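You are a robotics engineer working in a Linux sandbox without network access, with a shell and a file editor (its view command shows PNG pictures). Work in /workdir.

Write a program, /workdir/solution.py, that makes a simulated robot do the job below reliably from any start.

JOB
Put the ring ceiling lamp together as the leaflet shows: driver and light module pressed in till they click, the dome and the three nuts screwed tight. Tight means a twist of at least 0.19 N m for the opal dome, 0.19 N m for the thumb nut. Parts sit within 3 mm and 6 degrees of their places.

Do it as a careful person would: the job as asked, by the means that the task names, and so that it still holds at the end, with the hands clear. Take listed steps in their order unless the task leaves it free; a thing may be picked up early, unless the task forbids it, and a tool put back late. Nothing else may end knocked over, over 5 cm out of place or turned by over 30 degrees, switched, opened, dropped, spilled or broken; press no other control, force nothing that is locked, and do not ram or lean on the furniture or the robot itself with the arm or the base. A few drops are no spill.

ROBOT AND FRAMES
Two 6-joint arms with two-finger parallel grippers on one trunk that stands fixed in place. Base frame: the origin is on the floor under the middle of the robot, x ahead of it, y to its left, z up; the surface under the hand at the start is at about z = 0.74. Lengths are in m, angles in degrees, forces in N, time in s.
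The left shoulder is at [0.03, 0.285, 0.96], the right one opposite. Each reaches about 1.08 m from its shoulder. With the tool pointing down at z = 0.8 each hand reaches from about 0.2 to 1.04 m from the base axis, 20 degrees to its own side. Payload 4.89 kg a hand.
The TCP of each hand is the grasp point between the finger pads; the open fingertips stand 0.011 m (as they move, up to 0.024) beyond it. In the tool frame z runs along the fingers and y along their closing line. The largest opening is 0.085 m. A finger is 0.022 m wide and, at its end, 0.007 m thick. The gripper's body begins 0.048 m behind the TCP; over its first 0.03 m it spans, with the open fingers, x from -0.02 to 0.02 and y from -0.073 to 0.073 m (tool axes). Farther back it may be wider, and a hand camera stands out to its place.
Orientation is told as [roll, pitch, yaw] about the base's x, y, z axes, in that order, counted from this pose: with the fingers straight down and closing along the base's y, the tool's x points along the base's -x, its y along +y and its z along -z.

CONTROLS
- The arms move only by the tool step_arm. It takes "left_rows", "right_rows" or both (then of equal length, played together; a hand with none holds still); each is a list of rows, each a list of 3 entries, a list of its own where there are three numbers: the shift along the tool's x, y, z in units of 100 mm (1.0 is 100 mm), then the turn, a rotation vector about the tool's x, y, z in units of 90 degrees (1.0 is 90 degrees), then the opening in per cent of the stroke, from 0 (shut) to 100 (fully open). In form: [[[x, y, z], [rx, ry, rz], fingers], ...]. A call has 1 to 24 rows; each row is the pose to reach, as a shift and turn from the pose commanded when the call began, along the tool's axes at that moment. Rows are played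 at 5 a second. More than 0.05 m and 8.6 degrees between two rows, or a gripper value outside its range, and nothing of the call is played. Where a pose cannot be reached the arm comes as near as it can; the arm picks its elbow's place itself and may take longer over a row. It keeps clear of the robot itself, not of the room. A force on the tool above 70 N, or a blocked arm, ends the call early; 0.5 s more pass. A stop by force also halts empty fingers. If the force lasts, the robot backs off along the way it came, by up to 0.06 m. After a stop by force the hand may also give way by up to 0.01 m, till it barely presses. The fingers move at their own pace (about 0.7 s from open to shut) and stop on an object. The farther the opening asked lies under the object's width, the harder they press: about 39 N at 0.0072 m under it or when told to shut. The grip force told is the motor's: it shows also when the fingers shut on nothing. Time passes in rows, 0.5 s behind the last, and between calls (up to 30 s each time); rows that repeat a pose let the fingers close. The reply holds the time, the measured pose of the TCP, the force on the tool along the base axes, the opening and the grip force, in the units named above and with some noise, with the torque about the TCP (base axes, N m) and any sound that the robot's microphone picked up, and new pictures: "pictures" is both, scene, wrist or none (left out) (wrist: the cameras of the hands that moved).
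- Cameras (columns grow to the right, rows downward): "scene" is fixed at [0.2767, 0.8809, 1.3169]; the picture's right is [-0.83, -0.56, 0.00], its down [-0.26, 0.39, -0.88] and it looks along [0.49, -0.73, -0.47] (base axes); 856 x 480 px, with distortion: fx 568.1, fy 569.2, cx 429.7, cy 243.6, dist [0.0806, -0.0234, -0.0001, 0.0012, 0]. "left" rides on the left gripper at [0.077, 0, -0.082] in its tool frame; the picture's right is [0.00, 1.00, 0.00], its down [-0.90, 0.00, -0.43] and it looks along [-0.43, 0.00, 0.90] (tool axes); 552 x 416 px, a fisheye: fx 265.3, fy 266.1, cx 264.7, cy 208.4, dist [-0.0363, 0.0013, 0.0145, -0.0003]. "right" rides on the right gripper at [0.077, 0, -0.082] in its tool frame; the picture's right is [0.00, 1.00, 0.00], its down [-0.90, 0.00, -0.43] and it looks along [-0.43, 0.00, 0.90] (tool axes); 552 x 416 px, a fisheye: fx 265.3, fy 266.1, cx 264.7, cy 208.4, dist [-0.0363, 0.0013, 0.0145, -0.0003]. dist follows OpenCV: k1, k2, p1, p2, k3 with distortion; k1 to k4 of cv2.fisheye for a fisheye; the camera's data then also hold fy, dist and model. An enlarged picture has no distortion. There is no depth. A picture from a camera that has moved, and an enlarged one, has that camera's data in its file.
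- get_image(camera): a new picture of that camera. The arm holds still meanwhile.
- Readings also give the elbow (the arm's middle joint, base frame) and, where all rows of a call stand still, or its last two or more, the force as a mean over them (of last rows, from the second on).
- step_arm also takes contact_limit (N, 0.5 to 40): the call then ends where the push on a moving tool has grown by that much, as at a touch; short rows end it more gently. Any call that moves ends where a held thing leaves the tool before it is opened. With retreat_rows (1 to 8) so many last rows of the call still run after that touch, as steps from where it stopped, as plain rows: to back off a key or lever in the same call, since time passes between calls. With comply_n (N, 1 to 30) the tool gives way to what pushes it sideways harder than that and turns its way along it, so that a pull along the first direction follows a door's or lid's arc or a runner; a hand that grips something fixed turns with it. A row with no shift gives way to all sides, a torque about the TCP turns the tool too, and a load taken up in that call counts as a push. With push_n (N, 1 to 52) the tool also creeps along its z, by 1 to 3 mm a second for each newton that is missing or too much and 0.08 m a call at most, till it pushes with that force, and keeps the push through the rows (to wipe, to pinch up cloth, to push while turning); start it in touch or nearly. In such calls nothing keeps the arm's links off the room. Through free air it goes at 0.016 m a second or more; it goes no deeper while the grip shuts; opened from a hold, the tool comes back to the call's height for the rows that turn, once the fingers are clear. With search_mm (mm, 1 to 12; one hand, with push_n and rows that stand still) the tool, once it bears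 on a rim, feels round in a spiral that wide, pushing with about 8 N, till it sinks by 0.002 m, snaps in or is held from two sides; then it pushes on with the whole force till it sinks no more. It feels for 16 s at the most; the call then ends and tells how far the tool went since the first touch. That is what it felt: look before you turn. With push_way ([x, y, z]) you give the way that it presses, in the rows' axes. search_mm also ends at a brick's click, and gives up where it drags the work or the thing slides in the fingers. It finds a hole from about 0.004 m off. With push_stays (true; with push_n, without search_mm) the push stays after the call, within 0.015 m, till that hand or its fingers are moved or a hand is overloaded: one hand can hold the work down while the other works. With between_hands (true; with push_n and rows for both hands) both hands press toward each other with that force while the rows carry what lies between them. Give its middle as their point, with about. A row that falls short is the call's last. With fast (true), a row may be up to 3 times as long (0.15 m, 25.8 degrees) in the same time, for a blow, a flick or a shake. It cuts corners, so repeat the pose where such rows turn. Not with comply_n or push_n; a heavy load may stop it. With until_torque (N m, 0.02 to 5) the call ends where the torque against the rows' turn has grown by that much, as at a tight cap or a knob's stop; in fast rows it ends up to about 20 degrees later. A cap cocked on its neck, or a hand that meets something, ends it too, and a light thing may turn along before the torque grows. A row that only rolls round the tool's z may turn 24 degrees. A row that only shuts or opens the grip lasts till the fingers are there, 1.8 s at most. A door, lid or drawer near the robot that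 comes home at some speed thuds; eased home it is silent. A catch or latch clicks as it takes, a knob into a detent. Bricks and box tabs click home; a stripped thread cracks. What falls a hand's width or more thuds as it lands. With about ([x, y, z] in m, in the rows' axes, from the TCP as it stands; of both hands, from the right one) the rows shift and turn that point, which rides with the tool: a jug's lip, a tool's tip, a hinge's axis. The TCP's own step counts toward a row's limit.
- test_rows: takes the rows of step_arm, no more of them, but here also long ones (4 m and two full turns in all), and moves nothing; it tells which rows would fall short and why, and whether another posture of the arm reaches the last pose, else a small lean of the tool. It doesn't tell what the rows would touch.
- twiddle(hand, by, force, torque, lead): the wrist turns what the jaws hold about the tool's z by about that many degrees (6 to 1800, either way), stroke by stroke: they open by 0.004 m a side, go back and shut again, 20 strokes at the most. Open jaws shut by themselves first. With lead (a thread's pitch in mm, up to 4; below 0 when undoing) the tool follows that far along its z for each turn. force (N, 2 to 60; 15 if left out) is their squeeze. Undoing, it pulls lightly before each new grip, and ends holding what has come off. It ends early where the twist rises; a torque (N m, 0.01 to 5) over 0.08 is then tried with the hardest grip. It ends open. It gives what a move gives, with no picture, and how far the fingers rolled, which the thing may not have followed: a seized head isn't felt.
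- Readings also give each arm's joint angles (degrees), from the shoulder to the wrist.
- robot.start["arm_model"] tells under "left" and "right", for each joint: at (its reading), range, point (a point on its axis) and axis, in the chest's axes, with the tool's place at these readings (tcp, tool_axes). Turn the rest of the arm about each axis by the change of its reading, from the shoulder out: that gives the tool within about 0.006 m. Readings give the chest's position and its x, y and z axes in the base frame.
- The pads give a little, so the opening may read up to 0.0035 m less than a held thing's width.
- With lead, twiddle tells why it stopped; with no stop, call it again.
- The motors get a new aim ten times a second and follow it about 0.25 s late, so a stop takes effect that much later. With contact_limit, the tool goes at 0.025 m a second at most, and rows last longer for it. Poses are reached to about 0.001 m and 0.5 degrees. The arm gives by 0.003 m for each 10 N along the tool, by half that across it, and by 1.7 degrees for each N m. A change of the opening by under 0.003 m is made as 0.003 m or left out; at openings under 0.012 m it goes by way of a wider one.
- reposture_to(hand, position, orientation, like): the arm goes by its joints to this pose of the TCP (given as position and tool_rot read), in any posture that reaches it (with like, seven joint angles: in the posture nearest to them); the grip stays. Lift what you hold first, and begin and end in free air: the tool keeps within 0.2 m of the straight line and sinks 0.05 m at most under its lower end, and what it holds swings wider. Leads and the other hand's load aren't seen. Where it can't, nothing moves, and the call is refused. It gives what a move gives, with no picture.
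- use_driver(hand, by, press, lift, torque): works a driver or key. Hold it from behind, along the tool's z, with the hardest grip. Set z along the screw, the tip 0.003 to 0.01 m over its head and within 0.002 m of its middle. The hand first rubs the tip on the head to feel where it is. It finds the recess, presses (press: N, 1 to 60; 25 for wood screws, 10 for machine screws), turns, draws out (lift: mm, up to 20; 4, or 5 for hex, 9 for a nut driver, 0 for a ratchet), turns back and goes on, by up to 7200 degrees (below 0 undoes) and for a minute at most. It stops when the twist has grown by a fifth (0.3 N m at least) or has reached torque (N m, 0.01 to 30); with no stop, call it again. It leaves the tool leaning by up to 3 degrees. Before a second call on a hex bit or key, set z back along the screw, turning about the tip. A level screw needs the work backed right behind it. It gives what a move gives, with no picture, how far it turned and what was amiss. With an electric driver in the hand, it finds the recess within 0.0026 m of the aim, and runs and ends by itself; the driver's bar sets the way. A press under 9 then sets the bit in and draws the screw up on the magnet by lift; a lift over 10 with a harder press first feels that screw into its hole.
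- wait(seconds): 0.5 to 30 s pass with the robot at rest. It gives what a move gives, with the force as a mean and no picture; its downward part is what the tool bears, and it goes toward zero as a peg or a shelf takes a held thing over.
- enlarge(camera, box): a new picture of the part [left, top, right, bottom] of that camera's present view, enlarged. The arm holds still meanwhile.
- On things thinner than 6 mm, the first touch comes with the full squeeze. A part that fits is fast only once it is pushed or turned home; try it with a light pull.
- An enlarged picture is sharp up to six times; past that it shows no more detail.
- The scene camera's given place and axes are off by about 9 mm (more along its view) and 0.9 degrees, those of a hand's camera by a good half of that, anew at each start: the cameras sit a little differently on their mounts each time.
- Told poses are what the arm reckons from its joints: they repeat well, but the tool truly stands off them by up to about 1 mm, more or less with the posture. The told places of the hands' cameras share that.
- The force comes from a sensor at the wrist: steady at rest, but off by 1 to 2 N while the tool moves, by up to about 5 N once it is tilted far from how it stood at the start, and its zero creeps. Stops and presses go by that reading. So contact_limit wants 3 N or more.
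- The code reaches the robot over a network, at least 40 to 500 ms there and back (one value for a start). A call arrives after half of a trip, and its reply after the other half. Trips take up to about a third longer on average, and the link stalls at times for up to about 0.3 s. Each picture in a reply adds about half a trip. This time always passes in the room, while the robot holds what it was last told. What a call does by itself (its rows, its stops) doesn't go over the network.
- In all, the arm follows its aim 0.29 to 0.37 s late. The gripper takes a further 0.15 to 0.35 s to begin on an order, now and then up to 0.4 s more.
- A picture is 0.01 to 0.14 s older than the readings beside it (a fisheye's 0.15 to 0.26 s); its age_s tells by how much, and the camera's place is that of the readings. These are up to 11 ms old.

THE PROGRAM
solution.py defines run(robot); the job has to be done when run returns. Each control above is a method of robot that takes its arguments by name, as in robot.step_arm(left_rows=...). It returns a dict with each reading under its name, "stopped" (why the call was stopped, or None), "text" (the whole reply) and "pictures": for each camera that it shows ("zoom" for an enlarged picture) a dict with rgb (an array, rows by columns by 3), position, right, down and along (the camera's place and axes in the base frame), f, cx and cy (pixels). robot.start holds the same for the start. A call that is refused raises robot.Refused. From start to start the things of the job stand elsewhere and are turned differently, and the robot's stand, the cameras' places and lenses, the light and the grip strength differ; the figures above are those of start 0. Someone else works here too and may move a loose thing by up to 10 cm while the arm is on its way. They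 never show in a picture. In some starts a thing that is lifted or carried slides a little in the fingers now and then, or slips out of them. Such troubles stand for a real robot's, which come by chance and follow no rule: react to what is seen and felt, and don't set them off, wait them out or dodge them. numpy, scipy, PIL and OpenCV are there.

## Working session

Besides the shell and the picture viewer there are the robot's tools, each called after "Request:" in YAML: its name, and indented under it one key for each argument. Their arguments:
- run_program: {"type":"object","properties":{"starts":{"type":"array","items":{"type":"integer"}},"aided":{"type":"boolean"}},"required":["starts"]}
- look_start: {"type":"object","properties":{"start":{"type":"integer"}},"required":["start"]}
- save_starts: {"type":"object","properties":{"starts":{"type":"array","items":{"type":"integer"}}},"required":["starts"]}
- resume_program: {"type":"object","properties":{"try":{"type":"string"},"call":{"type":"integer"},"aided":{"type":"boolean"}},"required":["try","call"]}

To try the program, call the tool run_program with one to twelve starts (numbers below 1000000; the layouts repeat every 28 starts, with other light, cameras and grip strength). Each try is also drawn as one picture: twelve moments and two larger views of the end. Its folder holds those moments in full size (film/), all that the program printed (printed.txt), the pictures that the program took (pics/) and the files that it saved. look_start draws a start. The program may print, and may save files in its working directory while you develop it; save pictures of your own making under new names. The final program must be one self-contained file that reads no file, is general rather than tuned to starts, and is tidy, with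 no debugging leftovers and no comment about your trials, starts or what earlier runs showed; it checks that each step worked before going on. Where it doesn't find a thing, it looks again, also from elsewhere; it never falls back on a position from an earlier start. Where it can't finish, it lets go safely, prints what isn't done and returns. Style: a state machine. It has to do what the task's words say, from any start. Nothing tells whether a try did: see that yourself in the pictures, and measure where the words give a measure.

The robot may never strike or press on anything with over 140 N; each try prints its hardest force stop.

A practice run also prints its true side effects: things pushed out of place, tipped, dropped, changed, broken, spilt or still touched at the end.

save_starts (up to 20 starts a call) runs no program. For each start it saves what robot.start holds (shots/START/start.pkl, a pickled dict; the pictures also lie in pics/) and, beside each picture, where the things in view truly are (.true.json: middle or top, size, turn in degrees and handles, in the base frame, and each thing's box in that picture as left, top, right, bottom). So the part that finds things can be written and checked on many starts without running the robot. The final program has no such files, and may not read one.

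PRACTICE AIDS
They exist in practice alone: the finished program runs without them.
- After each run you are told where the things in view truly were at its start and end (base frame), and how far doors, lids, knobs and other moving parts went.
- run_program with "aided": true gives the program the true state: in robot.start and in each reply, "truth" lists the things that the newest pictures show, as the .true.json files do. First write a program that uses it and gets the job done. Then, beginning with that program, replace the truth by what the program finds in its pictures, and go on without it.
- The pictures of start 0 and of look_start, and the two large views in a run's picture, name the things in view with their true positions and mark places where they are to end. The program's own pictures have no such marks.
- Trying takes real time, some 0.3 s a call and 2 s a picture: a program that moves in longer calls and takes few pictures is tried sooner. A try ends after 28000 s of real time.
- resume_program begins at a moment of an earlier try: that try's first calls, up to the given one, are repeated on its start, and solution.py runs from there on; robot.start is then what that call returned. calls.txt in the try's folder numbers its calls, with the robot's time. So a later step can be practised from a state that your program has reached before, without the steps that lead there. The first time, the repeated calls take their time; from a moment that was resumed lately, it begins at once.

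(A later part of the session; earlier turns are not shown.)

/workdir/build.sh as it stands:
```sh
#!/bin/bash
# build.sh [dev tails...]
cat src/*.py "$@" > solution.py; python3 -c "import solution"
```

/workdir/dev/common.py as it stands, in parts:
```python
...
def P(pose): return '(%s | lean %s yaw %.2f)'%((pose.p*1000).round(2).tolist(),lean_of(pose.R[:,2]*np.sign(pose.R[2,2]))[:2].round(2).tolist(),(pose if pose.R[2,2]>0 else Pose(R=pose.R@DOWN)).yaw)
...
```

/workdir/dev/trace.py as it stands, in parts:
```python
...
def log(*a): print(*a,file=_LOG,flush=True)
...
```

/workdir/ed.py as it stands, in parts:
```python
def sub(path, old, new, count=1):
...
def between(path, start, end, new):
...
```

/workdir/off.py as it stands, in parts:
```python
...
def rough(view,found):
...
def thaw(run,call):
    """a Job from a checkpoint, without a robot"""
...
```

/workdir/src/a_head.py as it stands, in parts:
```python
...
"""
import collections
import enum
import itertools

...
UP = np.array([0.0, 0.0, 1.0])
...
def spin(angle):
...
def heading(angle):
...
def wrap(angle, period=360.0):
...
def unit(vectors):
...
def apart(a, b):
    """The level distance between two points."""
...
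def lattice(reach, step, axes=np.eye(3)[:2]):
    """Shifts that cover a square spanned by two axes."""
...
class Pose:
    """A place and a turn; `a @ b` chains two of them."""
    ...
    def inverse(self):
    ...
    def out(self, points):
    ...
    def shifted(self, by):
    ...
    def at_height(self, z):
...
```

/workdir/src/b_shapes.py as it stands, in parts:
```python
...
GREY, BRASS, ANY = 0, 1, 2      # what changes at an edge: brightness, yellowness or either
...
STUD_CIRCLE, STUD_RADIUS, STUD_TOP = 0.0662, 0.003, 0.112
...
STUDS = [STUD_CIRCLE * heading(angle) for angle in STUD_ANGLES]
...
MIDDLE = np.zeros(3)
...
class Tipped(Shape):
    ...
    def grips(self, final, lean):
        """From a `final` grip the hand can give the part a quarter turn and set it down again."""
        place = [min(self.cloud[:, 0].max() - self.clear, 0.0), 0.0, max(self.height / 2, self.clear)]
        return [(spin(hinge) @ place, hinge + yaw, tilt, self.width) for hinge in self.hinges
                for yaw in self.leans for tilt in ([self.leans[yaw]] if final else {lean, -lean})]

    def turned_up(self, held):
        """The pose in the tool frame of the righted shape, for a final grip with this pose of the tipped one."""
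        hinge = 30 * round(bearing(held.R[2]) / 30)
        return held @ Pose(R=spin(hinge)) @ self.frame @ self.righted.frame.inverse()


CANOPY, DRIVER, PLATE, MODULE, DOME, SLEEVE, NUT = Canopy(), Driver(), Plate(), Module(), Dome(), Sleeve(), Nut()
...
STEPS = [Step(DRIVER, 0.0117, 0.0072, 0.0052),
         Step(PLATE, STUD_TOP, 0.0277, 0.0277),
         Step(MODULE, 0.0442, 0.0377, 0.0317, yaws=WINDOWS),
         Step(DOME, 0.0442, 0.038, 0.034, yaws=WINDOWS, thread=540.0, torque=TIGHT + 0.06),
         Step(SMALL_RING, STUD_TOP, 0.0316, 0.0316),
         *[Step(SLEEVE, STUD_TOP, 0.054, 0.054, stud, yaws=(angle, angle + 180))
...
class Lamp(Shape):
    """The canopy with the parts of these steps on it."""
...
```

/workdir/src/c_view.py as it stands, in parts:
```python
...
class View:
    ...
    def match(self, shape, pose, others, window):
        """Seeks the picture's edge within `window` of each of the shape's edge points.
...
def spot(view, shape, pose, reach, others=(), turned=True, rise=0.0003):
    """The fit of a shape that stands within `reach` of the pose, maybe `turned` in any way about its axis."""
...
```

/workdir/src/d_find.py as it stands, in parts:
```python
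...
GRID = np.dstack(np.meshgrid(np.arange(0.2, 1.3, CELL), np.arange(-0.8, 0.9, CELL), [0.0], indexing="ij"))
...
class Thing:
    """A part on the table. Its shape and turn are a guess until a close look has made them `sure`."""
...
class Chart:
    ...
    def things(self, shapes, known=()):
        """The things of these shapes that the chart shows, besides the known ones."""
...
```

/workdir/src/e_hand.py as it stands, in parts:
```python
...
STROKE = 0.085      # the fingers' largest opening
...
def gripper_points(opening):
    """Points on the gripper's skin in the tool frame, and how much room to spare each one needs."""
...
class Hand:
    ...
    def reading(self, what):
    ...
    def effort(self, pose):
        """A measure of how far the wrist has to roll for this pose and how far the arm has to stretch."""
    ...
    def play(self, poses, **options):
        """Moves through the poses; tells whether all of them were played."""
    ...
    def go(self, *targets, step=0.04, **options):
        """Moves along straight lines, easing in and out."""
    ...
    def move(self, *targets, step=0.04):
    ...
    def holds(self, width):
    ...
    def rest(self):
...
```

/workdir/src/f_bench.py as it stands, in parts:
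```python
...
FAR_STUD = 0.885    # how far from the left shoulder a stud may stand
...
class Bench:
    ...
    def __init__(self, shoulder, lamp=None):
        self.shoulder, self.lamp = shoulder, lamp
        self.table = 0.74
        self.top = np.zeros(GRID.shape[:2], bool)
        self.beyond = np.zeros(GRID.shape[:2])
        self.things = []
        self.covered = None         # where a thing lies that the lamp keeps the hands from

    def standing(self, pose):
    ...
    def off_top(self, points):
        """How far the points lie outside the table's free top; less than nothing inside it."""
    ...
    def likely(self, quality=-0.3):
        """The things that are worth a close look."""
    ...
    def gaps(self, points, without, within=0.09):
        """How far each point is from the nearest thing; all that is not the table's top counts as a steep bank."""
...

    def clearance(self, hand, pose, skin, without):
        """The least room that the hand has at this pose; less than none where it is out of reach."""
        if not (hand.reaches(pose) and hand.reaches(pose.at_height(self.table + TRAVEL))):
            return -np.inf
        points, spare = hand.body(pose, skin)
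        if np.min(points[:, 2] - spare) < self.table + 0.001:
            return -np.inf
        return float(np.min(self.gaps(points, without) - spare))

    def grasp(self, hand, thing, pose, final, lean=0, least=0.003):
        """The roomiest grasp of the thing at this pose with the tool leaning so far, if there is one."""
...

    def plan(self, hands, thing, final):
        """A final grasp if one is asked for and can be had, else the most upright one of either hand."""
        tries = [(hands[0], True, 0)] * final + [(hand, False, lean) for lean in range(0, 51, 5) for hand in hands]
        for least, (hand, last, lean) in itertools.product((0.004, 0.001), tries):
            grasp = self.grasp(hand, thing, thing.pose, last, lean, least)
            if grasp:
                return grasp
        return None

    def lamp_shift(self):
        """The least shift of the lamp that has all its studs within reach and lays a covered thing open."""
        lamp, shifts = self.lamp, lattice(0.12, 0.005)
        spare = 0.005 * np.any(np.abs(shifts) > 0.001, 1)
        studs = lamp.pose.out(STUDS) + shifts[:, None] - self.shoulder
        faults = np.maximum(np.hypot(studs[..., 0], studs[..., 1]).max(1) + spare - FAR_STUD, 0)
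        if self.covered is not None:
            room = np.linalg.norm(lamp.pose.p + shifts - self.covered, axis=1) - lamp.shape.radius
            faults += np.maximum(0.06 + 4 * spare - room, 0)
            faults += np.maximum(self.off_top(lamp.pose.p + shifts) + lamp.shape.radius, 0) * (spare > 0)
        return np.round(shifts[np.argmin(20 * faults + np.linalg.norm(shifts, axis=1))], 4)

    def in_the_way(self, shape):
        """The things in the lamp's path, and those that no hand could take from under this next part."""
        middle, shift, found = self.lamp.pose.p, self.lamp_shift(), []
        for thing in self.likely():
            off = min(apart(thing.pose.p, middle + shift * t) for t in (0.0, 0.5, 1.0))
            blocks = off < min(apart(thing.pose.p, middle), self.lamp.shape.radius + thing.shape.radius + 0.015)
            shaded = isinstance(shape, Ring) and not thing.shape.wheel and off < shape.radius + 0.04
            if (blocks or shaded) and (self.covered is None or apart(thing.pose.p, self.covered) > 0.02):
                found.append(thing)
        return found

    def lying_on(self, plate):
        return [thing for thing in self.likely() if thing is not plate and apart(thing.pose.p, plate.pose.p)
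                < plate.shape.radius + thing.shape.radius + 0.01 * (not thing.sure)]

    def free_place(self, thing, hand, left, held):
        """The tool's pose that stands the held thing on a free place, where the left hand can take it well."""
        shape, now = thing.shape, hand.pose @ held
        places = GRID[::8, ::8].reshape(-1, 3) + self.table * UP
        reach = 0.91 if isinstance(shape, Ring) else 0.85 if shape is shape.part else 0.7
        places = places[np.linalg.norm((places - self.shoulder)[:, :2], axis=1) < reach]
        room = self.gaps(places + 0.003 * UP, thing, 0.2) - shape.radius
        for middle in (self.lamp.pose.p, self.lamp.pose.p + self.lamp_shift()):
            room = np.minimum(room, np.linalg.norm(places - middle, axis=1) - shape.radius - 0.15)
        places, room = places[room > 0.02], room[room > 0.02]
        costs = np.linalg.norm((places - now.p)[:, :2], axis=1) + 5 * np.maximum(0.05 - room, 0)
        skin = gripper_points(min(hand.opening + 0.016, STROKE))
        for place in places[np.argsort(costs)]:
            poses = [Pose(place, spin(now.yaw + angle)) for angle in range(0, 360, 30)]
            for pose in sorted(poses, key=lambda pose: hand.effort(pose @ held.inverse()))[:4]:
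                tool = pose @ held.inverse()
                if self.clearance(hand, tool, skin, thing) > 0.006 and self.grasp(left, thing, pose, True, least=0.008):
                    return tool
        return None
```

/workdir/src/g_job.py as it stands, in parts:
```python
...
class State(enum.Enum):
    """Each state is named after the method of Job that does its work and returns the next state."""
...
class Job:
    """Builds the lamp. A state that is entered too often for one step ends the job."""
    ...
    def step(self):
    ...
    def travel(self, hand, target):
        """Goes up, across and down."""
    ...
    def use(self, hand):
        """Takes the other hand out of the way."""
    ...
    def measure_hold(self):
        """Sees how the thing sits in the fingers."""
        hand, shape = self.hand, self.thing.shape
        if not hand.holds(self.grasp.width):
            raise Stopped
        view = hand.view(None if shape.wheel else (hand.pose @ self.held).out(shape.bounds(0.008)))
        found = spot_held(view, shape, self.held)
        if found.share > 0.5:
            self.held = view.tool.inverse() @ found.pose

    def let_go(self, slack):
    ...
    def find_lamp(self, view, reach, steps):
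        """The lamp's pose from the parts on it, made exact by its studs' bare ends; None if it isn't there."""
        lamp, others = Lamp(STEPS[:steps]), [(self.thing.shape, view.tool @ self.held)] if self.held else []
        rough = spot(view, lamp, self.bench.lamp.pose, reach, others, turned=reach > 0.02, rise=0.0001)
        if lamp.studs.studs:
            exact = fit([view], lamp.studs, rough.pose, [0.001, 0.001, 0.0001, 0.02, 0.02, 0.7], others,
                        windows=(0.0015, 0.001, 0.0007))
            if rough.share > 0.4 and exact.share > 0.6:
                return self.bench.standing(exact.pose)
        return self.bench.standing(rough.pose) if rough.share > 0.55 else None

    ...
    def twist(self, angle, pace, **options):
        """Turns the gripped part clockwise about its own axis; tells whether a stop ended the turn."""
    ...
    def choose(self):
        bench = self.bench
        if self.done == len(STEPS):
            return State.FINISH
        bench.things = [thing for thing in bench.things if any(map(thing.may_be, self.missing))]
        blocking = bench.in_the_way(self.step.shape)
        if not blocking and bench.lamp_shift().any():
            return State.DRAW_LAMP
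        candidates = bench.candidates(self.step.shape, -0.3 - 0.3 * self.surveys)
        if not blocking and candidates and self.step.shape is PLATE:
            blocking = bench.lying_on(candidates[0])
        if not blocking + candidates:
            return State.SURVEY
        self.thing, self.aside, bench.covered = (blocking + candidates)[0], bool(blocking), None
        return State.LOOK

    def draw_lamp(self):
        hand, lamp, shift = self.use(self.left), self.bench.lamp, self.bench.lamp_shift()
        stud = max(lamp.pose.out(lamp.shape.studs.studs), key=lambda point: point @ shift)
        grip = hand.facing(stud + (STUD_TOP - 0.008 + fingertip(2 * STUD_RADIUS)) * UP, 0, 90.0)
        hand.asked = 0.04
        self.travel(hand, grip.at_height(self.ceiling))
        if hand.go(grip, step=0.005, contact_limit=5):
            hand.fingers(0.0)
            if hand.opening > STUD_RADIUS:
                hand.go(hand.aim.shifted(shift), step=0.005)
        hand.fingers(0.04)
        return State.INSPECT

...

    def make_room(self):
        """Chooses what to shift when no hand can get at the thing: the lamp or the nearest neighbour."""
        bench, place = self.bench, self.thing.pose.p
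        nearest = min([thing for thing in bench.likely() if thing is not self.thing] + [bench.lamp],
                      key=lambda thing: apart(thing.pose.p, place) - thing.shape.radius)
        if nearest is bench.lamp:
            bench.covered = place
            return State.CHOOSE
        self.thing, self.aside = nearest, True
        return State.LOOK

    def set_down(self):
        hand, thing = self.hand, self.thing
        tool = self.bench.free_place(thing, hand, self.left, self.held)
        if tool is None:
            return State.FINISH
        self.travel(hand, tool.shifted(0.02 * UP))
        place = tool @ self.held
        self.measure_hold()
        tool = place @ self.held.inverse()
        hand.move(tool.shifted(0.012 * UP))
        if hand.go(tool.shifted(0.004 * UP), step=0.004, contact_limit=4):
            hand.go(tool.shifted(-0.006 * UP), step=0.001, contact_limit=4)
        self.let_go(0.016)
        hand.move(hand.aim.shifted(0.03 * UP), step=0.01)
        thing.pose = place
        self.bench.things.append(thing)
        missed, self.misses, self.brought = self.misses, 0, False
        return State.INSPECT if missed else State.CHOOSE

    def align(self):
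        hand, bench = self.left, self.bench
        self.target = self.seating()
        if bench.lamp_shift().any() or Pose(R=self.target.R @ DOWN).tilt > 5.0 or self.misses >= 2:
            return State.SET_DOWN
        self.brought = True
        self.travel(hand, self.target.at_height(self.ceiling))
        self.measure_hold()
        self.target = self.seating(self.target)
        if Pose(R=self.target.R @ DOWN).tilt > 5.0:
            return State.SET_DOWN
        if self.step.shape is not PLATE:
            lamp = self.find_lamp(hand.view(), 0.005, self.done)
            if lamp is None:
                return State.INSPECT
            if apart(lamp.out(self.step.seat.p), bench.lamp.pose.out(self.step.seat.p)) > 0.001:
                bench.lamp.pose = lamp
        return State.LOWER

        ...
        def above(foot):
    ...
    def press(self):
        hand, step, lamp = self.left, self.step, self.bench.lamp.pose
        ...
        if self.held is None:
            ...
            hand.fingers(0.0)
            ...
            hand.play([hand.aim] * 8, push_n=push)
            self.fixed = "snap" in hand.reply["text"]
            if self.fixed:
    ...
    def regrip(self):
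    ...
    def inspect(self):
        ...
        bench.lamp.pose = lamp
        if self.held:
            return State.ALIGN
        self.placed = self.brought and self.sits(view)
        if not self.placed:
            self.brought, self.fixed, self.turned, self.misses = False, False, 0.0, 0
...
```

View /workdir/v/m.png

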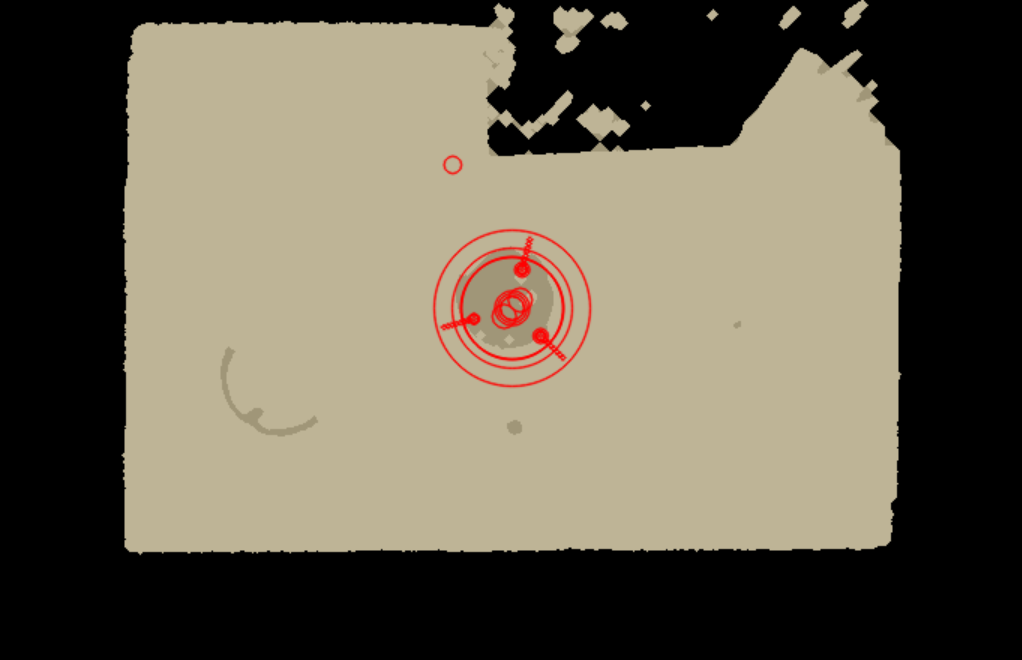

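```bash
cd /workdir; cat > tq.py <<'E'
import sys,glob,re
for r in sorted(glob.glob('runs/%s_*'%sys.argv[1])):
    L=open(r+'/log.txt').read().split('\n'); out=[]; st=''
    for i,l in enumerate(L):
        if re.match(r'c\d+ t',l): st=l
        if ' l pus5 p' in l: out.append('%s %s@%s'%(st.split()[4][0],re.search(r'T\[.*, (.*?)\]',l).group(1),st.split()[6]))
    ev=[l.split()[0]+':'+l.split()[3][:3] for i,l in enumerate(L) if ' RECOVER' in l]
    prev=''
    for l in L:
        m=re.match(r'(c\d+) t\S+ \S+ (\w+)',l)
        if m:
            if (prev,m.group(2)) in(('LOWER','ALIGN'),('TURN','ALIGN'),('ALIGN','SET_DOWN'),('ALIGN','INSPECT'),('PICK','LOOK'),('PICK','CHOOSE'),('INSPECT','PRESS'),('INSPECT','REGRIP'),('TIGHTEN','REGRIP'),('REGRIP','RELEASE'),('CHOOSE','SURVEY')): ev.append('%s:%s>%s'%(m.group(1),prev[:3],m.group(2)[:3]))
            prev=m.group(2)
    snaps=sum('snap' in l for l in L); cr=sum('crack' in l for l in L)
    print(r[9:],' '.join(out),'| snap',snaps,'CRACK'*cr,'|',' '.join(ev[:9]))
E
python3 tq.py 025; grep -n -A7 "LOWER" runs/025_start31/log.txt | grep -B7 -A3 "ALIGN" | cut -c1-170 | head -30
```

```text
start12 d 0.34@527 n 0.41@2167 n 0.19@2166 n 0.12@2173 | snap 2  | 
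start13 d 0.37@526 n 0.35@2171 n 0.43@2170 n 0.37@2160 | snap 2  | c62:PIC>LOO
start29 d 0.36@528 n 0.27@2171 n 0.25@2169 n 0.26@2174 | snap 2  | c642:PIC>LOO
start3 d 0.36@528 n 0.3@2166 | snap 2  | c549:ALI>SET
start30 d 0.34@529 n 0.12@2170 n 0.29@2170 n 0.14@2170 | snap 2  | c550:ALI>SET
start31 d 0.32@527 n 0.14@2173 n 0.23@2171 n 0.1@2171 | snap 2  | c77:LOW>ALI c93:LOW>ALI c93:ALI>SET
start32 d 0.38@526 n 0.26@2168 n 0.26@2172 | snap 2  | c307:REC c471:REC c790:REC c759:PIC>CHO c802:PIC>CHO c806:PIC>CHO c810:PIC>CHO c814:PIC>CHO c818:PIC>CHO
start35 d 0.35@528 n 0.28@2171 n 0.14@2169 n 0.2@2176 | snap 2  | c292:REC c643:PIC>LOO
start37 d 0.85@531 n 0.17@2171 n 0.35@2166 n 0.17@2169 | snap 2  | c531:REC c59:PIC>LOO
start38 d 0.34@522 n 0.34@2175 n 0.24@2169 n 0.27@2178 | snap 2  | 
start4 d 0.36@572 n 0.3@2167 n 0.15@2169 | snap 2  | c271:TIG>REG c720:PIC>CHO c786:LOW>ALI c789:ALI>SET c831:LOW>ALI c834:ALI>SET c876:LOW>ALI c888:LOW>ALI c888:ALI>SET
start9 d 0.88@532 n 0.3@2174 n 0.3@2170 n 0.16@2168 | snap 2  | c562:ALI>SET
22:c65 t123 cpu22 LOWER driver w65.9
23-     f012 pic70 spot_held driver (676.2 140.1 759.4 l-0.3,-0.2 y94.1) sh 0.97 n 70 held (-0.2 0.1 25.9 l-0.0,0.7 y-90.2)
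24-     c72 l con8,com2 p[675.8, 141.0, 778.0] F[0.0, 1.2, -0.5] T[0.0, 0.02, -0.02] w65.9 g32 row 7: CONTACT 
25-     c75 l con6 p[675.7, 141.2, 776.8] F[-0.6, 0.0, -0.4] T[0.09, 0.02, -0.02] w65.9 g32 row 3: CONTACT 
26-c77 t145 cpu22 ALIGN driver w65.9
27-     f013 pic80 spot_held driver (676.2 140.7 884.9 l-0.3,0.0 y94.1) sh 1.00 n 72 held (-0.1 0.0 26.0 l-0.0,0.9 y-90.2)
28-     f014 pic81 spot lamp (675.7 140.8 740.0 l-0.0,0.0 y-86.1) sh 0.86 n 246
29-     lamp (675.7 141.1 740.0 l0.0,0.0 y-86.1)
30:c81 t147 cpu23 LOWER driver w65.9
31-     f015 pic86 spot_held driver (676.9 140.3 760.5 l-0.4,-0.1 y94.0) sh 0.99 n 70 held (-0.2 -0.0 25.9 l0.0,0.8 y-90.1)
32-     c90 l con6 p[676.2, 140.9, 778.1] F[0.0, 0.3, -0.5] T[0.08, -0.01, 0.01] w65.9 g32 row 5: CONTACT 
33-c93 t170 cpu23 ALIGN driver w65.9
34-c93 t170 cpu23 SET_DOWN driver w65.9
35-     f016 pic96 spot_held driver (440.1 140.7 760.5 l-0.1,0.8 y94.1) sh 1.00 n 71 held (-0.0 0.0 26.0 l-0.0,1.4 y-90.2)
36-     c99 l con4 p[439.7, 140.6, 766.9] F[0.5, -0.2, -0.3] T[0.0, 0.05, 0.0] w65.9 g31 row 8: CONTACT 
```

```bash
cd /workdir; cat > /tmp/e.py <<'E'
from ed import *
sub(A,'import collections\n','import collections\nimport copy\n')
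between(B,'''        """From a `final` grip the hand can give the part a quarter turn and set it down again."""''','    def turned_up','''        """From a `final` grip the hand can give the part a quarter turn and set it down again."""
        height = max(self.height / 2, self.clear)
        place = [min(self.cloud[:, 0].max() - self.clear, 0.0), 0.0, height]
        grips = [(spin(hinge) @ place, hinge + yaw, tilt, self.width) for hinge in self.hinges
                 for yaw in self.leans for tilt in ([self.leans[yaw]] if final else {lean, -lean})]
        by_ends = [(height * UP, yaw, tilt, np.ptp(self.cloud[:, 0])) for yaw in (90, 270) for tilt in {lean, -lean}]
        return grips if final else grips + by_ends

''')
sub(F,'''        self.covered = None         # where a thing lies that the lamp keeps the hands from
''','''        self.goal = None            # where the lamp is to go so that a hand can get at a thing
''')
between(F,'    def lamp_shift(self):','    def lying_on(','''    def lamp_shift(self):
        """How the lamp has to be shifted: to its goal, or just so that all its studs are within reach."""
        if self.goal is not None:
            return self.goal - self.lamp.pose.p
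        shifts = lattice(0.12, 0.005)
        spare = 0.005 * np.any(np.abs(shifts) > 0.001, 1)
        studs = self.lamp.pose.out(STUDS) + shifts[:, None] - self.shoulder
        faults = np.maximum(np.hypot(studs[..., 0], studs[..., 1]).max(1) + spare - FAR_STUD, 0)
        return np.round(shifts[np.argmin(20 * faults + np.linalg.norm(shifts, axis=1))], 4)

    def in_path(self, thing, shift):
        """Whether the lamp would run into the thing with this shift."""
        offs = [apart(thing.pose.p, self.lamp.pose.p + shift * t) for t in (0.0, 0.5, 1.0)]
        return min(offs) < min(offs[0], self.lamp.shape.radius + thing.shape.radius + 0.015)

    def covers(self, hands, thing, shape, shift=MIDDLE):
        """Whether the lamp alone, grown to this shape and shifted, would keep the hands from the thing."""
        bench = copy.copy(self)
        bench.things, bench.lamp = [], Thing(shape, self.lamp.pose.shifted(shift), 1.0, True)
        return not any(bench.grasp(hand, thing, thing.pose, False, lean, 0.004, 0.008)
                       for lean in range(0, 41, 5) for hand in hands)

    def uncover(self, hands, thing):
        """Makes it the lamp's goal to stand where it doesn't cover the thing; tells whether there is such a place."""
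        lamp = self.lamp
        for shift in sorted(lattice(0.15, 0.025), key=np.linalg.norm):
            goal = lamp.pose.p + shift
            if (shift.any() and apart(goal, self.shoulder) + STUD_CIRCLE < FAR_STUD and not self.in_path(thing, shift)
                    and self.off_top(goal[None])[0] < -lamp.shape.radius
                    and not self.covers(hands, thing, lamp.shape, shift)):
                self.goal = goal
                return True
        return False

    def in_the_way(self, hands, steps):
        """The things in the lamp's path, and those that it would cover with the last of these steps done."""
        shift, grows = self.lamp_shift(), isinstance(steps[-1].shape, Ring)
        return [thing for thing in self.likely() if self.in_path(thing, shift) or
                grows and not thing.shape.wheel and thing.shape.colour == BRASS and self.covers(hands, thing, Lamp(steps))]

''')
sub(F,'''    def clearance(self, hand, pose, skin, without):
        """The least room that the hand has at this pose; less than none where it is out of reach."""''','''    def clearance(self, hand, pose, skin, without):
        """The least room that the hand has at this pose; less than none where it is out of reach."""''')
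between(F,'    def free_place(self','\0END','''    def raised(self, hand, tool):
        """The tool's pose, raised as far as it takes to keep the gripper off the table."""
        points, spare = gripper_points(hand.opening)
        return tool.shifted(max(self.table + 0.002 - np.min(tool.out(points)[:, 2] - spare), 0.0) * UP)

    def free_place(self, thing, hand, left, held):
        """Where to stand the held thing: a free place from which the left hand can take it well."""
        shape, now = thing.shape, hand.pose @ held
        places = GRID[::8, ::8].reshape(-1, 3) + self.table * UP
        reach = 0.91 if isinstance(shape, Ring) else 0.85 if shape is shape.part else 0.7
        places = places[np.linalg.norm((places - self.shoulder)[:, :2], axis=1) < reach]
        room = self.gaps(places + 0.003 * UP, thing, 0.2) - shape.radius
        for middle in (self.lamp.pose.p, self.lamp.pose.p + self.lamp_shift()):
            room = np.minimum(room, np.linalg.norm(places - middle, axis=1) - shape.radius - 0.15)
        places, room = places[room > 0.02], room[room > 0.02]
        costs = np.linalg.norm((places - now.p)[:, :2], axis=1) + 5 * np.maximum(0.05 - room, 0)
        skin = gripper_points(min(hand.opening + 0.016, STROKE))
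        for place in places[np.argsort(costs)]:
            poses = [Pose(place, spin(now.yaw + angle)) for angle in range(0, 360, 30)]
            for pose in sorted(poses, key=lambda pose: hand.effort(pose @ held.inverse()))[:4]:
                tool = self.raised(hand, pose @ held.inverse())
                if self.clearance(hand, tool, skin, thing) > 0.006 and self.grasp(left, thing, pose, True, least=0.008):
                    return pose
        return None
''') if False else None
E
cat ed.py; grep -n "least=\|least)" src/*.py
```

```text
def sub(path, old, new, count=1):
    s=open(path).read()
    assert s.count(old)>=1, (path, old[:70])
    open(path,'w').write(s.replace(old,new,count))
def between(path, start, end, new):
    s=open(path).read(); a=s.index(start); b=s.index(end,a+1) if end else len(s)
    open(path,'w').write(s[:a]+new+s[b:])
A,B,C,D,E,F,G=['src/%s.py'%n for n in 'a_head b_shapes c_view d_find e_hand f_bench g_job'.split()]
src/f_bench.py:91:    def grasp(self, hand, thing, pose, final, lean=0, least=0.003):
src/f_bench.py:109:            grasp = self.grasp(hand, thing, thing.pose, last, lean, least)
src/f_bench.py:157:                if self.clearance(hand, tool, skin, thing) > 0.006 and self.grasp(left, thing, pose, True, least=0.008):
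```

```bash
cd /workdir; cat > /tmp/e.py <<'E'
from ed import *
sub(A,'import collections\n','import collections\nimport copy\n')
between(B,'''        """From a `final` grip the hand can give the part a quarter turn and set it down again."""''','    def turned_up','''        """From a `final` grip the hand can give the part a quarter turn and set it down again."""
        height = max(self.height / 2, self.clear)
        place = [min(self.cloud[:, 0].max() - self.clear, 0.0), 0.0, height]
        grips = [(spin(hinge) @ place, hinge + yaw, tilt, self.width) for hinge in self.hinges
                 for yaw in self.leans for tilt in ([self.leans[yaw]] if final else {lean, -lean})]
        by_ends = [(height * UP, yaw, tilt, np.ptp(self.cloud[:, 0])) for yaw in (90, 270) for tilt in {lean, -lean}]
        return grips if final else grips + by_ends

''')
sub(F,'''        self.covered = None         # where a thing lies that the lamp keeps the hands from
''','''        self.goal = None            # where the lamp is to go so that a hand can get at a thing
''')
between(F,'    def plan(self','    def lying_on(','''    def plan(self, hands, thing, final, margins=(0.004, 0.001)):
        """A final grasp if one is asked for and can be had, else the most upright one of either hand."""
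        tries = [(hands[0], True, 0)] * final + [(hand, False, lean) for lean in range(0, 51, 5) for hand in hands]
        for least, (hand, last, lean) in itertools.product(margins, tries):
            grasp = self.grasp(hand, thing, thing.pose, last, lean, least)
            if grasp:
                return grasp
        return None

    def with_lamp(self, shape, shift=MIDDLE):
        """A bench that bears nothing but the lamp, grown to this shape and shifted."""
        bench = copy.copy(self)
        bench.things, bench.lamp = [], Thing(shape, self.lamp.pose.shifted(shift), 1.0, True)
        return bench

    def lamp_shift(self):
        """How the lamp has to be shifted: to its goal, or just so that all its studs are within reach."""
        if self.goal is not None:
            return self.goal - self.lamp.pose.p
        shifts = lattice(0.12, 0.005)
        spare = 0.005 * np.any(np.abs(shifts) > 0.001, 1)
        studs = self.lamp.pose.out(STUDS) + shifts[:, None] - self.shoulder
        faults = np.maximum(np.hypot(studs[..., 0], studs[..., 1]).max(1) + spare - FAR_STUD, 0)
        return np.round(shifts[np.argmin(20 * faults + np.linalg.norm(shifts, axis=1))], 4)

    def in_path(self, thing, shift):
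        """Whether the lamp would run into the thing with this shift."""
        offs = [apart(thing.pose.p, self.lamp.pose.p + shift * t) for t in (0.0, 0.5, 1.0)]
        return min(offs) < min(offs[0], self.lamp.shape.radius + thing.shape.radius + 0.015)

    def uncover(self, hands, thing):
        """Gives the lamp the nearest goal where it lets a hand get at the thing; tells whether there is one."""
        lamp = self.lamp
        for shift in sorted(lattice(0.15, 0.03), key=np.linalg.norm)[1:]:
            goal = lamp.pose.p + shift
            if (apart(goal, self.shoulder) + STUD_CIRCLE < FAR_STUD and not self.in_path(thing, shift)
                    and self.off_top(goal[None])[0] < -lamp.shape.radius
                    and self.with_lamp(lamp.shape, shift).plan(hands, thing, False, [0.01])):
                self.goal = goal
                return True
        return False

    def in_the_way(self, left, steps):
        """The things in the lamp's path, and those that the ring of the last step would make hard to take."""
        shift, grown = self.lamp_shift(), self.with_lamp(Lamp(steps))
        found = [thing for thing in self.likely() if self.in_path(thing, shift)]
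        if isinstance(steps[-1].shape, Ring):
            found += [thing for thing in self.likely() if thing.shape.colour == BRASS
                      and not grown.grasp(left, thing, thing.pose, True, 0, 0.006)]
        return found

''')
between(F,'    def free_place(self',None,'''    def raised(self, hand, tool):
        """The tool's pose, raised as far as it takes to keep the gripper off the table."""
        points, spare = gripper_points(hand.opening)
        return tool.shifted(max(self.table + 0.002 - np.min(tool.out(points)[:, 2] - spare), 0.0) * UP)

    def free_place(self, thing, hand, left, held):
        """Where to stand the held thing: a free place from which the left hand can take it well."""
        shape, now = thing.shape, hand.pose @ held
        places = GRID[::8, ::8].reshape(-1, 3) + self.table * UP
        reach = 0.91 if isinstance(shape, Ring) else 0.85 if shape is shape.part else 0.7
        places = places[np.linalg.norm((places - self.shoulder)[:, :2], axis=1) < reach]
        room = self.gaps(places + 0.003 * UP, thing, 0.2) - shape.radius
        for middle in (self.lamp.pose.p, self.lamp.pose.p + self.lamp_shift()):
            room = np.minimum(room, np.linalg.norm(places - middle, axis=1) - shape.radius - 0.15)
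        places, room = places[room > 0.02], room[room > 0.02]
        costs = np.linalg.norm((places - now.p)[:, :2], axis=1) + 5 * np.maximum(0.05 - room, 0)
        skin = gripper_points(min(hand.opening + 0.016, STROKE))
        benches = [self] + [self.with_lamp(Lamp(STEPS))] * (shape.colour == BRASS)
        for place in places[np.argsort(costs)]:
            poses = [Pose(place, spin(now.yaw + angle)) for angle in range(0, 360, 30)]
            for pose in sorted(poses, key=lambda pose: hand.effort(pose @ held.inverse()))[:4]:
                if (self.clearance(hand, self.raised(hand, pose @ held.inverse()), skin, thing) > 0.006
                        and all(bench.grasp(left, thing, pose, True, 0, 0.012) for bench in benches)):
                    return pose
        return None
''')
sub(F,"def grasp(self, hand, thing, pose, final, lean=0, least=0.003):","def grasp(self, hand, thing, pose, final, lean, least):")
sub(G,'''        rough = spot(view, lamp, self.bench.lamp.pose, reach, others, turned=reach > 0.02, rise=0.0001)
''','''        rough = spot(view, lamp, self.bench.lamp.pose, reach, others, turned=reach > 0.02, rise=0.0001)
        if steps > 1:       # with the clip covered it looks alike after a third of a turn
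            turned = rough.pose.yaw - self.bench.lamp.pose.yaw
            rough.pose = rough.pose.turned((wrap(turned, 120.0) - turned) * UP)
''')
sub(G,"blocking = bench.in_the_way(self.step.shape)","blocking = bench.in_the_way(self.left, STEPS[:self.done + 1])")
sub(G,"self.thing, self.aside, bench.covered = (blocking + candidates)[0], bool(blocking), None","self.thing, self.aside = (blocking + candidates)[0], bool(blocking)")
sub(G,'''        hand, lamp, shift = self.use(self.left), self.bench.lamp, self.bench.lamp_shift()
''','''        hand, lamp, shift = self.use(self.left), self.bench.lamp, self.bench.lamp_shift()
        shift, self.bench.goal = unit(shift) * min(np.linalg.norm(shift), 0.07), None
''')
between(G,'    def make_room(self):','    def align(self):','''    def make_room(self):
        """Chooses what to shift when no hand can get at the thing: its nearest neighbour or the lamp."""
        bench, thing, hands = self.bench, self.thing, (self.left, self.right)
        neighbours = [other for other in bench.likely() if other is not thing]
        if neighbours and bench.with_lamp(bench.lamp.shape).plan(hands, thing, False):
            self.thing = min(neighbours, key=lambda other: apart(other.pose.p, thing.pose.p) - other.shape.radius)
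            self.aside = True
            return State.LOOK
        if not bench.uncover(hands, thing):
            thing.failed_looks = 2
        return State.CHOOSE

    def set_down(self):
        hand, bench, thing = self.hand, self.bench, self.thing
        place = bench.free_place(thing, hand, self.left, self.held)
        if place is None:
            return State.FINISH
        self.travel(hand, bench.raised(hand, place @ self.held.inverse()).shifted(0.02 * UP))
        self.measure_hold()
        tool = bench.raised(hand, place @ self.held.inverse())
        hand.move(tool.shifted(0.012 * UP))
        if hand.go(tool.shifted(0.004 * UP), step=0.004, contact_limit=4):
            hand.go(tool.shifted(-0.006 * UP), step=0.001, contact_limit=4)
        self.let_go(0.016)
        hand.move(hand.aim.shifted(0.03 * UP), step=0.01)
        thing.pose = place
        bench.things.append(thing)
        missed, self.misses, self.brought = self.misses, 0, False
        return State.INSPECT if missed else State.CHOOSE

''')
sub(G,'''        if not hand.holds(self.grasp.width):
            raise Stopped
        if hand.pose.p[2] > above(step.rest + 0.0025).p[2]:
            self.misses += 1''','''        if not step.shape.wheel and above(step.rest + 0.0025).p[2] < hand.pose.p[2] < above(step.mouth + 0.003).p[2]:
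            hand.play([hand.aim] * 4, push_n=6, search_mm=3)
            hand.aim, self.fixed = hand.pose, step.clicks and "snap" in hand.reply["text"]
        if not hand.holds(self.grasp.width):
            raise Stopped
        if hand.pose.p[2] > above(step.rest + 0.0025).p[2]:
            self.misses += 1''')
sub(G,'''            self.fixed = "snap" in hand.reply["text"]''','''            self.fixed |= "snap" in hand.reply["text"]''')
sub(G,'''            if self.held:
                self.let_go(self.thing.shape.slack)
        for hand''','''            if self.held:
                self.hand.go(self.hand.aim.at_height(self.bench.table), step=0.004, contact_limit=5)
                self.let_go(self.thing.shape.slack)
        for hand''')
E
python3 /tmp/e.py; ./build.sh dev/common.py; cat > t6.py <<'E'
from off import *
job=thaw('025_start32',802); b=job.bench; b.goal=None
t=[t for t in b.things if t.sure][0]; t0=time.time()
g=b.plan((job.left,job.right),t,True); print(g and P(g.pose),time.time()-t0)
print(b.uncover((job.left,job.right),t),b.lamp_shift(),time.time()-t0)
import re
for run in sorted(glob.glob('runs/025_*')):
    for l in open(run+'/log.txt'):
        m=re.match(r'c(\d+) .* CHOOSE (small|large) ring',l)
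        if m:
            job=thaw(run[5:],int(m.group(1))); job.bench.goal=None; t0=time.time()
            w=job.bench.in_the_way(job.left,STEPS[:job.done+1])
            if m.group(2)!=globals().get('last'): print(run[9:],m.group(2),[(x.shape.name,int(1000*apart(x.pose.p,job.bench.lamp.pose.p)),int(1000*apart(x.pose.p,job.left.shoulder))) for x in w],round(time.time()-t0,1))
            last=m.group(2)
E
python3 t6.py; cat dev/x1.py | head -20
```

```text
None 0.18449759483337402
True [-0.06  0.    0.  ] 0.594144344329834
start12 small [] 0.2
start12 large [('nut', 157, 783)] 0.2
start13 small [('nut', 251, 988)] 0.1
start13 large [('nut', 251, 988)] 0.1
start29 small [] 0.2
start29 large [('nut', 173, 685), ('nut', 160, 842)] 0.2
start3 small [('nut', 288, 960)] 0.1
start3 large [('nut', 288, 960)] 0.1
start30 small [] 0.1
start30 large [('nut', 155, 882)] 0.1
start31 small [('nut', 289, 960)] 0.1
start31 large [('nut', 289, 960)] 0.1
start32 small [('nut', 177, 971)] 0.1
start32 large [('nut', 177, 971), ('nut', 188, 801)] 0.1
start35 small [('nut', 312, 1041), ('nut', 246, 1007)] 0.1
start35 large [('nut', 312, 1041), ('nut', 246, 1007)] 0.1
start37 small [('sleeve', 125, 702), ('nut', 140, 936)] 0.1
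start37 large [('nut', 160, 656), ('nut', 140, 936)] 0.1
start38 small [('nut', 226, 911)] 0.2
start38 large [('nut', 225, 911)] 0.1
start4 small [('nut', 175, 971)] 0.1
start4 large [('nut', 175, 971), ('nut', 190, 801)] 0.1
start9 small [('sleeve', 125, 703), ('nut', 140, 937)] 0.1
start9 large [('nut', 140, 937), ('nut', 160, 657)] 0.1

def hook(job,name):
    hand,step=job.left,job.step
    job.target=job.seating(); job.travel(hand,job.target.at_height(job.ceiling)); job.measure_hold()
    job.target=job.seating(job.target)
    above=lambda foot: job.target.shifted((foot-step.seat.p[2])*UP)
    def rep(tag):
        e=(hand.pose.p-job.target.p)*1000; a=(hand.aim.p-job.target.p)*1000
        log('%s z%.1f e %.1f %.1f aim %.1f %.1f rot %s F%s T%s %s'%(tag,e[2]+step.seat.p[2]*1000,e[0],e[1],a[0],a[1],turn_of(hand.pose.R@job.target.R.T).round(1),hand.reading('force'),hand.reading('torque'),'STOP' if hand.reply['stopped'] else ''))
    # free air: tracking errors
    up=job.target.shifted([-0.0,0.0,0.0])
    for trial,opts in enumerate((dict(contact_limit=12),dict(comply_n=2),dict(comply_n=1,contact_limit=10))):
        hand.move(job.target.at_height(job.ceiling+.02)); rep('top')
        hand.go(above(step.mouth+.02),step=.005,contact_limit=5); rep('a')
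        hand.go(hand.corrected(above(step.mouth+.004)),step=.004,contact_limit=5); rep('b')
        hand.rest(); rep('rest')
        hand.go(hand.corrected(above(step.mouth-.006)),step=.001,contact_limit=6); rep('in')
        for foot in (.09,.075,.06,.045,.032):
            hand.go(hand.aim.at_height(above(foot).p[2]),step=.004,**opts); rep(str(trial))
        job.measure_hold()
```

```bash
cd /workdir; cat > dev/x3.py <<'E'

def _verify(job):
    hand=job.left
    for k in (9,10,11):
        job.done=k; job.turned=job.step.thread; job.held=None; job.thing=Thing(NUT,Pose(),0); job.regrip()
        at=job.bench.lamp.pose.out(job.step.seat.p); out=[]
        def yaw():
            r=job.robot.get_image(camera='left'); return min((t for t in r['truth'] if t['name']=='thumb nut'),key=lambda t:apart(t['centre'],at))['yaw']
        y0=yaw(); t0=hand.reading('torque')[2]
        for i in range(12):
            job.twist(1.0 if i>0 else 3,1.0,push_n=3); hand.rest(); t=hand.reading('torque')[2]
            out.append('%.2f:%+.0f'%(t,wrap(yaw()-y0)))
            if t>.24: break
        log('VERIFY',t0,' '.join(out)); job.let_go(.011); hand.move(hand.aim.at_height(job.ceiling),step=.015)
    job.done=12
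def hook(job,name):
    fin=Job.finish
    def finish(self):
        if self.done==12: _verify(self)
        return fin(self)
    Job.finish=finish
E
cat > dev/x4.py <<'E'

_h0=hook
def hook(job,name):
    _h0(job,name); low=Job.lower
    def lower(self):
        if self.visits[State.LOWER]==1 and not self.step.shape.wheel:
            keep=self.bench.lamp.pose; self.bench.lamp.pose=keep.shifted(.0018*heading(77*self.done))
            try: return low(self)
            finally: self.bench.lamp.pose=keep
        return low(self)
    Job.lower=lower
E
./build.sh dev/trace.py dev/x3.py dev/x4.py; rm -f log.txt
```

```text
(no output)
```

Request:
run_program:
  starts: [3,4,32]
  aided: true

```text
start 3: the program ran to its end; ended at 1312 s after 830 calls; force stops 0; side effects: none; picture: runs/026_start3/film.png
truly, at the start (base frame, m): lamp canopy middle [0.677, 0.142, 0.796], turned -86.0 degrees; cover plate middle [0.847, 0.341, 0.748], turned -93.0 degrees; small light ring middle [0.595, 0.546, 0.754], turned -67.0 degrees; large light ring middle [0.717, -0.311, 0.754], turned 168.0 degrees; spacer sleeve middle [0.509, 0.385, 0.753], turned 99.0 degrees; spacer sleeve middle [0.622, -0.05, 0.753], turned -118.0 degrees; spacer sleeve middle [0.667, 0.281, 0.753], turned 61.0 degrees; lamp driver middle [0.498, 0.289, 0.75], turned 139.0 degrees; light module middle [0.843, 0.183, 0.752], turned -4.0 degrees; opal dome middle [0.833, -0.022, 0.76], turned -125.0 degrees; thumb nut middle [0.606, 0.341, 0.749], turned 164.0 degrees; thumb nut middle [0.899, 0.167, 0.749], turned -149.0 degrees; thumb nut middle [0.908, -0.033, 0.749], turned 117.0 degrees
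truly, at the end (base frame, m): lamp canopy middle [0.676, 0.142, 0.796], turned -86.0 degrees; cover plate middle [0.676, 0.141, 0.776], turned -87.0 degrees; small light ring middle [0.676, 0.143, 0.786], turned -86.0 degrees; large light ring middle [0.676, 0.142, 0.834], turned 154.0 degrees; spacer sleeve middle [0.743, 0.147, 0.807], turned 88.0 degrees; spacer sleeve middle [0.647, 0.083, 0.807], turned -25.0 degrees; spacer sleeve middle [0.64, 0.198, 0.807], turned 103.0 degrees; opal dome middle [0.676, 0.142, 0.793], turned -153.0 degrees; thumb nut middle [0.647, 0.083, 0.851], turned -106.0 degrees; thumb nut middle [0.64, 0.197, 0.851], turned 6.0 degrees; thumb nut middle [0.742, 0.146, 0.851], turned -120.0 degrees
done 12 t1312 cpu56 survey2 look15 pick14 lower12 press2 set_do1

start 4: the program ran to its end; ended at 1625 s after 985 calls; force stops 0; side effects: none; picture: runs/026_start4/film.png
truly, at the start (base frame, m): lamp canopy middle [0.804, 0.052, 0.796], turned -96.0 degrees; cover plate middle [0.95, 0.253, 0.748], turned -86.0 degrees; small light ring middle [0.671, 0.432, 0.754], turned -64.0 degrees; large light ring middle [0.707, -0.365, 0.754], turned -53.0 degrees; spacer sleeve middle [0.673, 0.142, 0.753], turned 113.0 degrees; spacer sleeve middle [0.833, 0.29, 0.753], turned 76.0 degrees; spacer sleeve middle [0.881, 0.451, 0.753], turned 20.0 degrees; lamp driver middle [0.788, 0.231, 0.75], turned 30.0 degrees; light module middle [0.612, -0.021, 0.752], turned 164.0 degrees; opal dome middle [0.857, -0.109, 0.76], turned 7.0 degrees; thumb nut middle [0.588, 0.043, 0.749], turned -56.0 degrees; thumb nut middle [0.683, -0.086, 0.749], turned 94.0 degrees; thumb nut middle [0.977, 0.093, 0.749], turned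 -19.0 degrees
truly, at the end (base frame, m): lamp canopy middle [0.789, 0.053, 0.796], turned -103.0 degrees; cover plate middle [0.788, 0.052, 0.776], turned -104.0 degrees; small light ring middle [0.788, 0.053, 0.786], turned -103.0 degrees; large light ring middle [0.789, 0.053, 0.834], turned 17.0 degrees; spacer sleeve middle [0.854, 0.038, 0.807], turned 130.0 degrees; spacer sleeve middle [0.769, 0.116, 0.807], turned -4.0 degrees; spacer sleeve middle [0.743, 0.004, 0.807], turned 51.0 degrees; opal dome middle [0.789, 0.053, 0.793], turned -33.0 degrees; thumb nut middle [0.743, 0.005, 0.851], turned 32.0 degrees; thumb nut middle [0.77, 0.116, 0.851], turned -81.0 degrees; thumb nut middle [0.853, 0.038, 0.851], turned -161.0 degrees
done 12 t1625 cpu70 survey2 draw_l2 look18 pick18 lower12 press2 set_do5

start 32: the program ran to its end; ended at 704 s after 338 calls; force stops 0; side effects: none; picture: runs/026_start32/film.png
truly, at the start (base frame, m): lamp canopy middle [0.804, 0.052, 0.796], turned -96.0 degrees; cover plate middle [0.95, 0.253, 0.748], turned -86.0 degrees; small light ring middle [0.671, 0.432, 0.754], turned -64.0 degrees; large light ring middle [0.707, -0.365, 0.754], turned -53.0 degrees; spacer sleeve middle [0.673, 0.142, 0.753], turned 113.0 degrees; spacer sleeve middle [0.833, 0.29, 0.753], turned 76.0 degrees; spacer sleeve middle [0.881, 0.451, 0.753], turned 20.0 degrees; lamp driver middle [0.788, 0.231, 0.75], turned 30.0 degrees; light module middle [0.612, -0.021, 0.752], turned 164.0 degrees; opal dome middle [0.857, -0.109, 0.76], turned 7.0 degrees; thumb nut middle [0.588, 0.043, 0.749], turned -56.0 degrees; thumb nut middle [0.683, -0.086, 0.749], turned 94.0 degrees; thumb nut middle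 [0.977, 0.093, 0.749], turned -19.0 degrees
truly, at the end (base frame, m): lamp canopy middle [0.8, 0.062, 0.796], turned -92.0 degrees; cover plate middle [0.95, 0.253, 0.748], turned -86.0 degrees; small light ring middle [0.671, 0.432, 0.754], turned -64.0 degrees; large light ring middle [0.707, -0.365, 0.754], turned -53.0 degrees; spacer sleeve middle [0.673, 0.142, 0.753], turned 113.0 degrees; spacer sleeve middle [0.833, 0.29, 0.753], turned 76.0 degrees; spacer sleeve middle [0.881, 0.451, 0.753], turned 20.0 degrees; lamp driver middle [0.641, 0.24, 0.75], turned 28.0 degrees; light module middle [0.612, -0.021, 0.752], turned 164.0 degrees; opal dome middle [0.857, -0.109, 0.76], turned 7.0 degrees; thumb nut middle [0.588, 0.043, 0.749], turned -56.0 degrees; thumb nut middle [0.683, -0.086, 0.749], turned 94.0 degrees; thumb nut middle [0.977, 0.093, 0.749], turned -19.0 degrees
Not done: driver, cover plate, light module, dome, small ring, sleeve, sleeve, sleeve, large ring, nut, nut, nut
done 0 t703 cpu42 survey2 draw_l1 look5 pick5 lower8 set_do4
```

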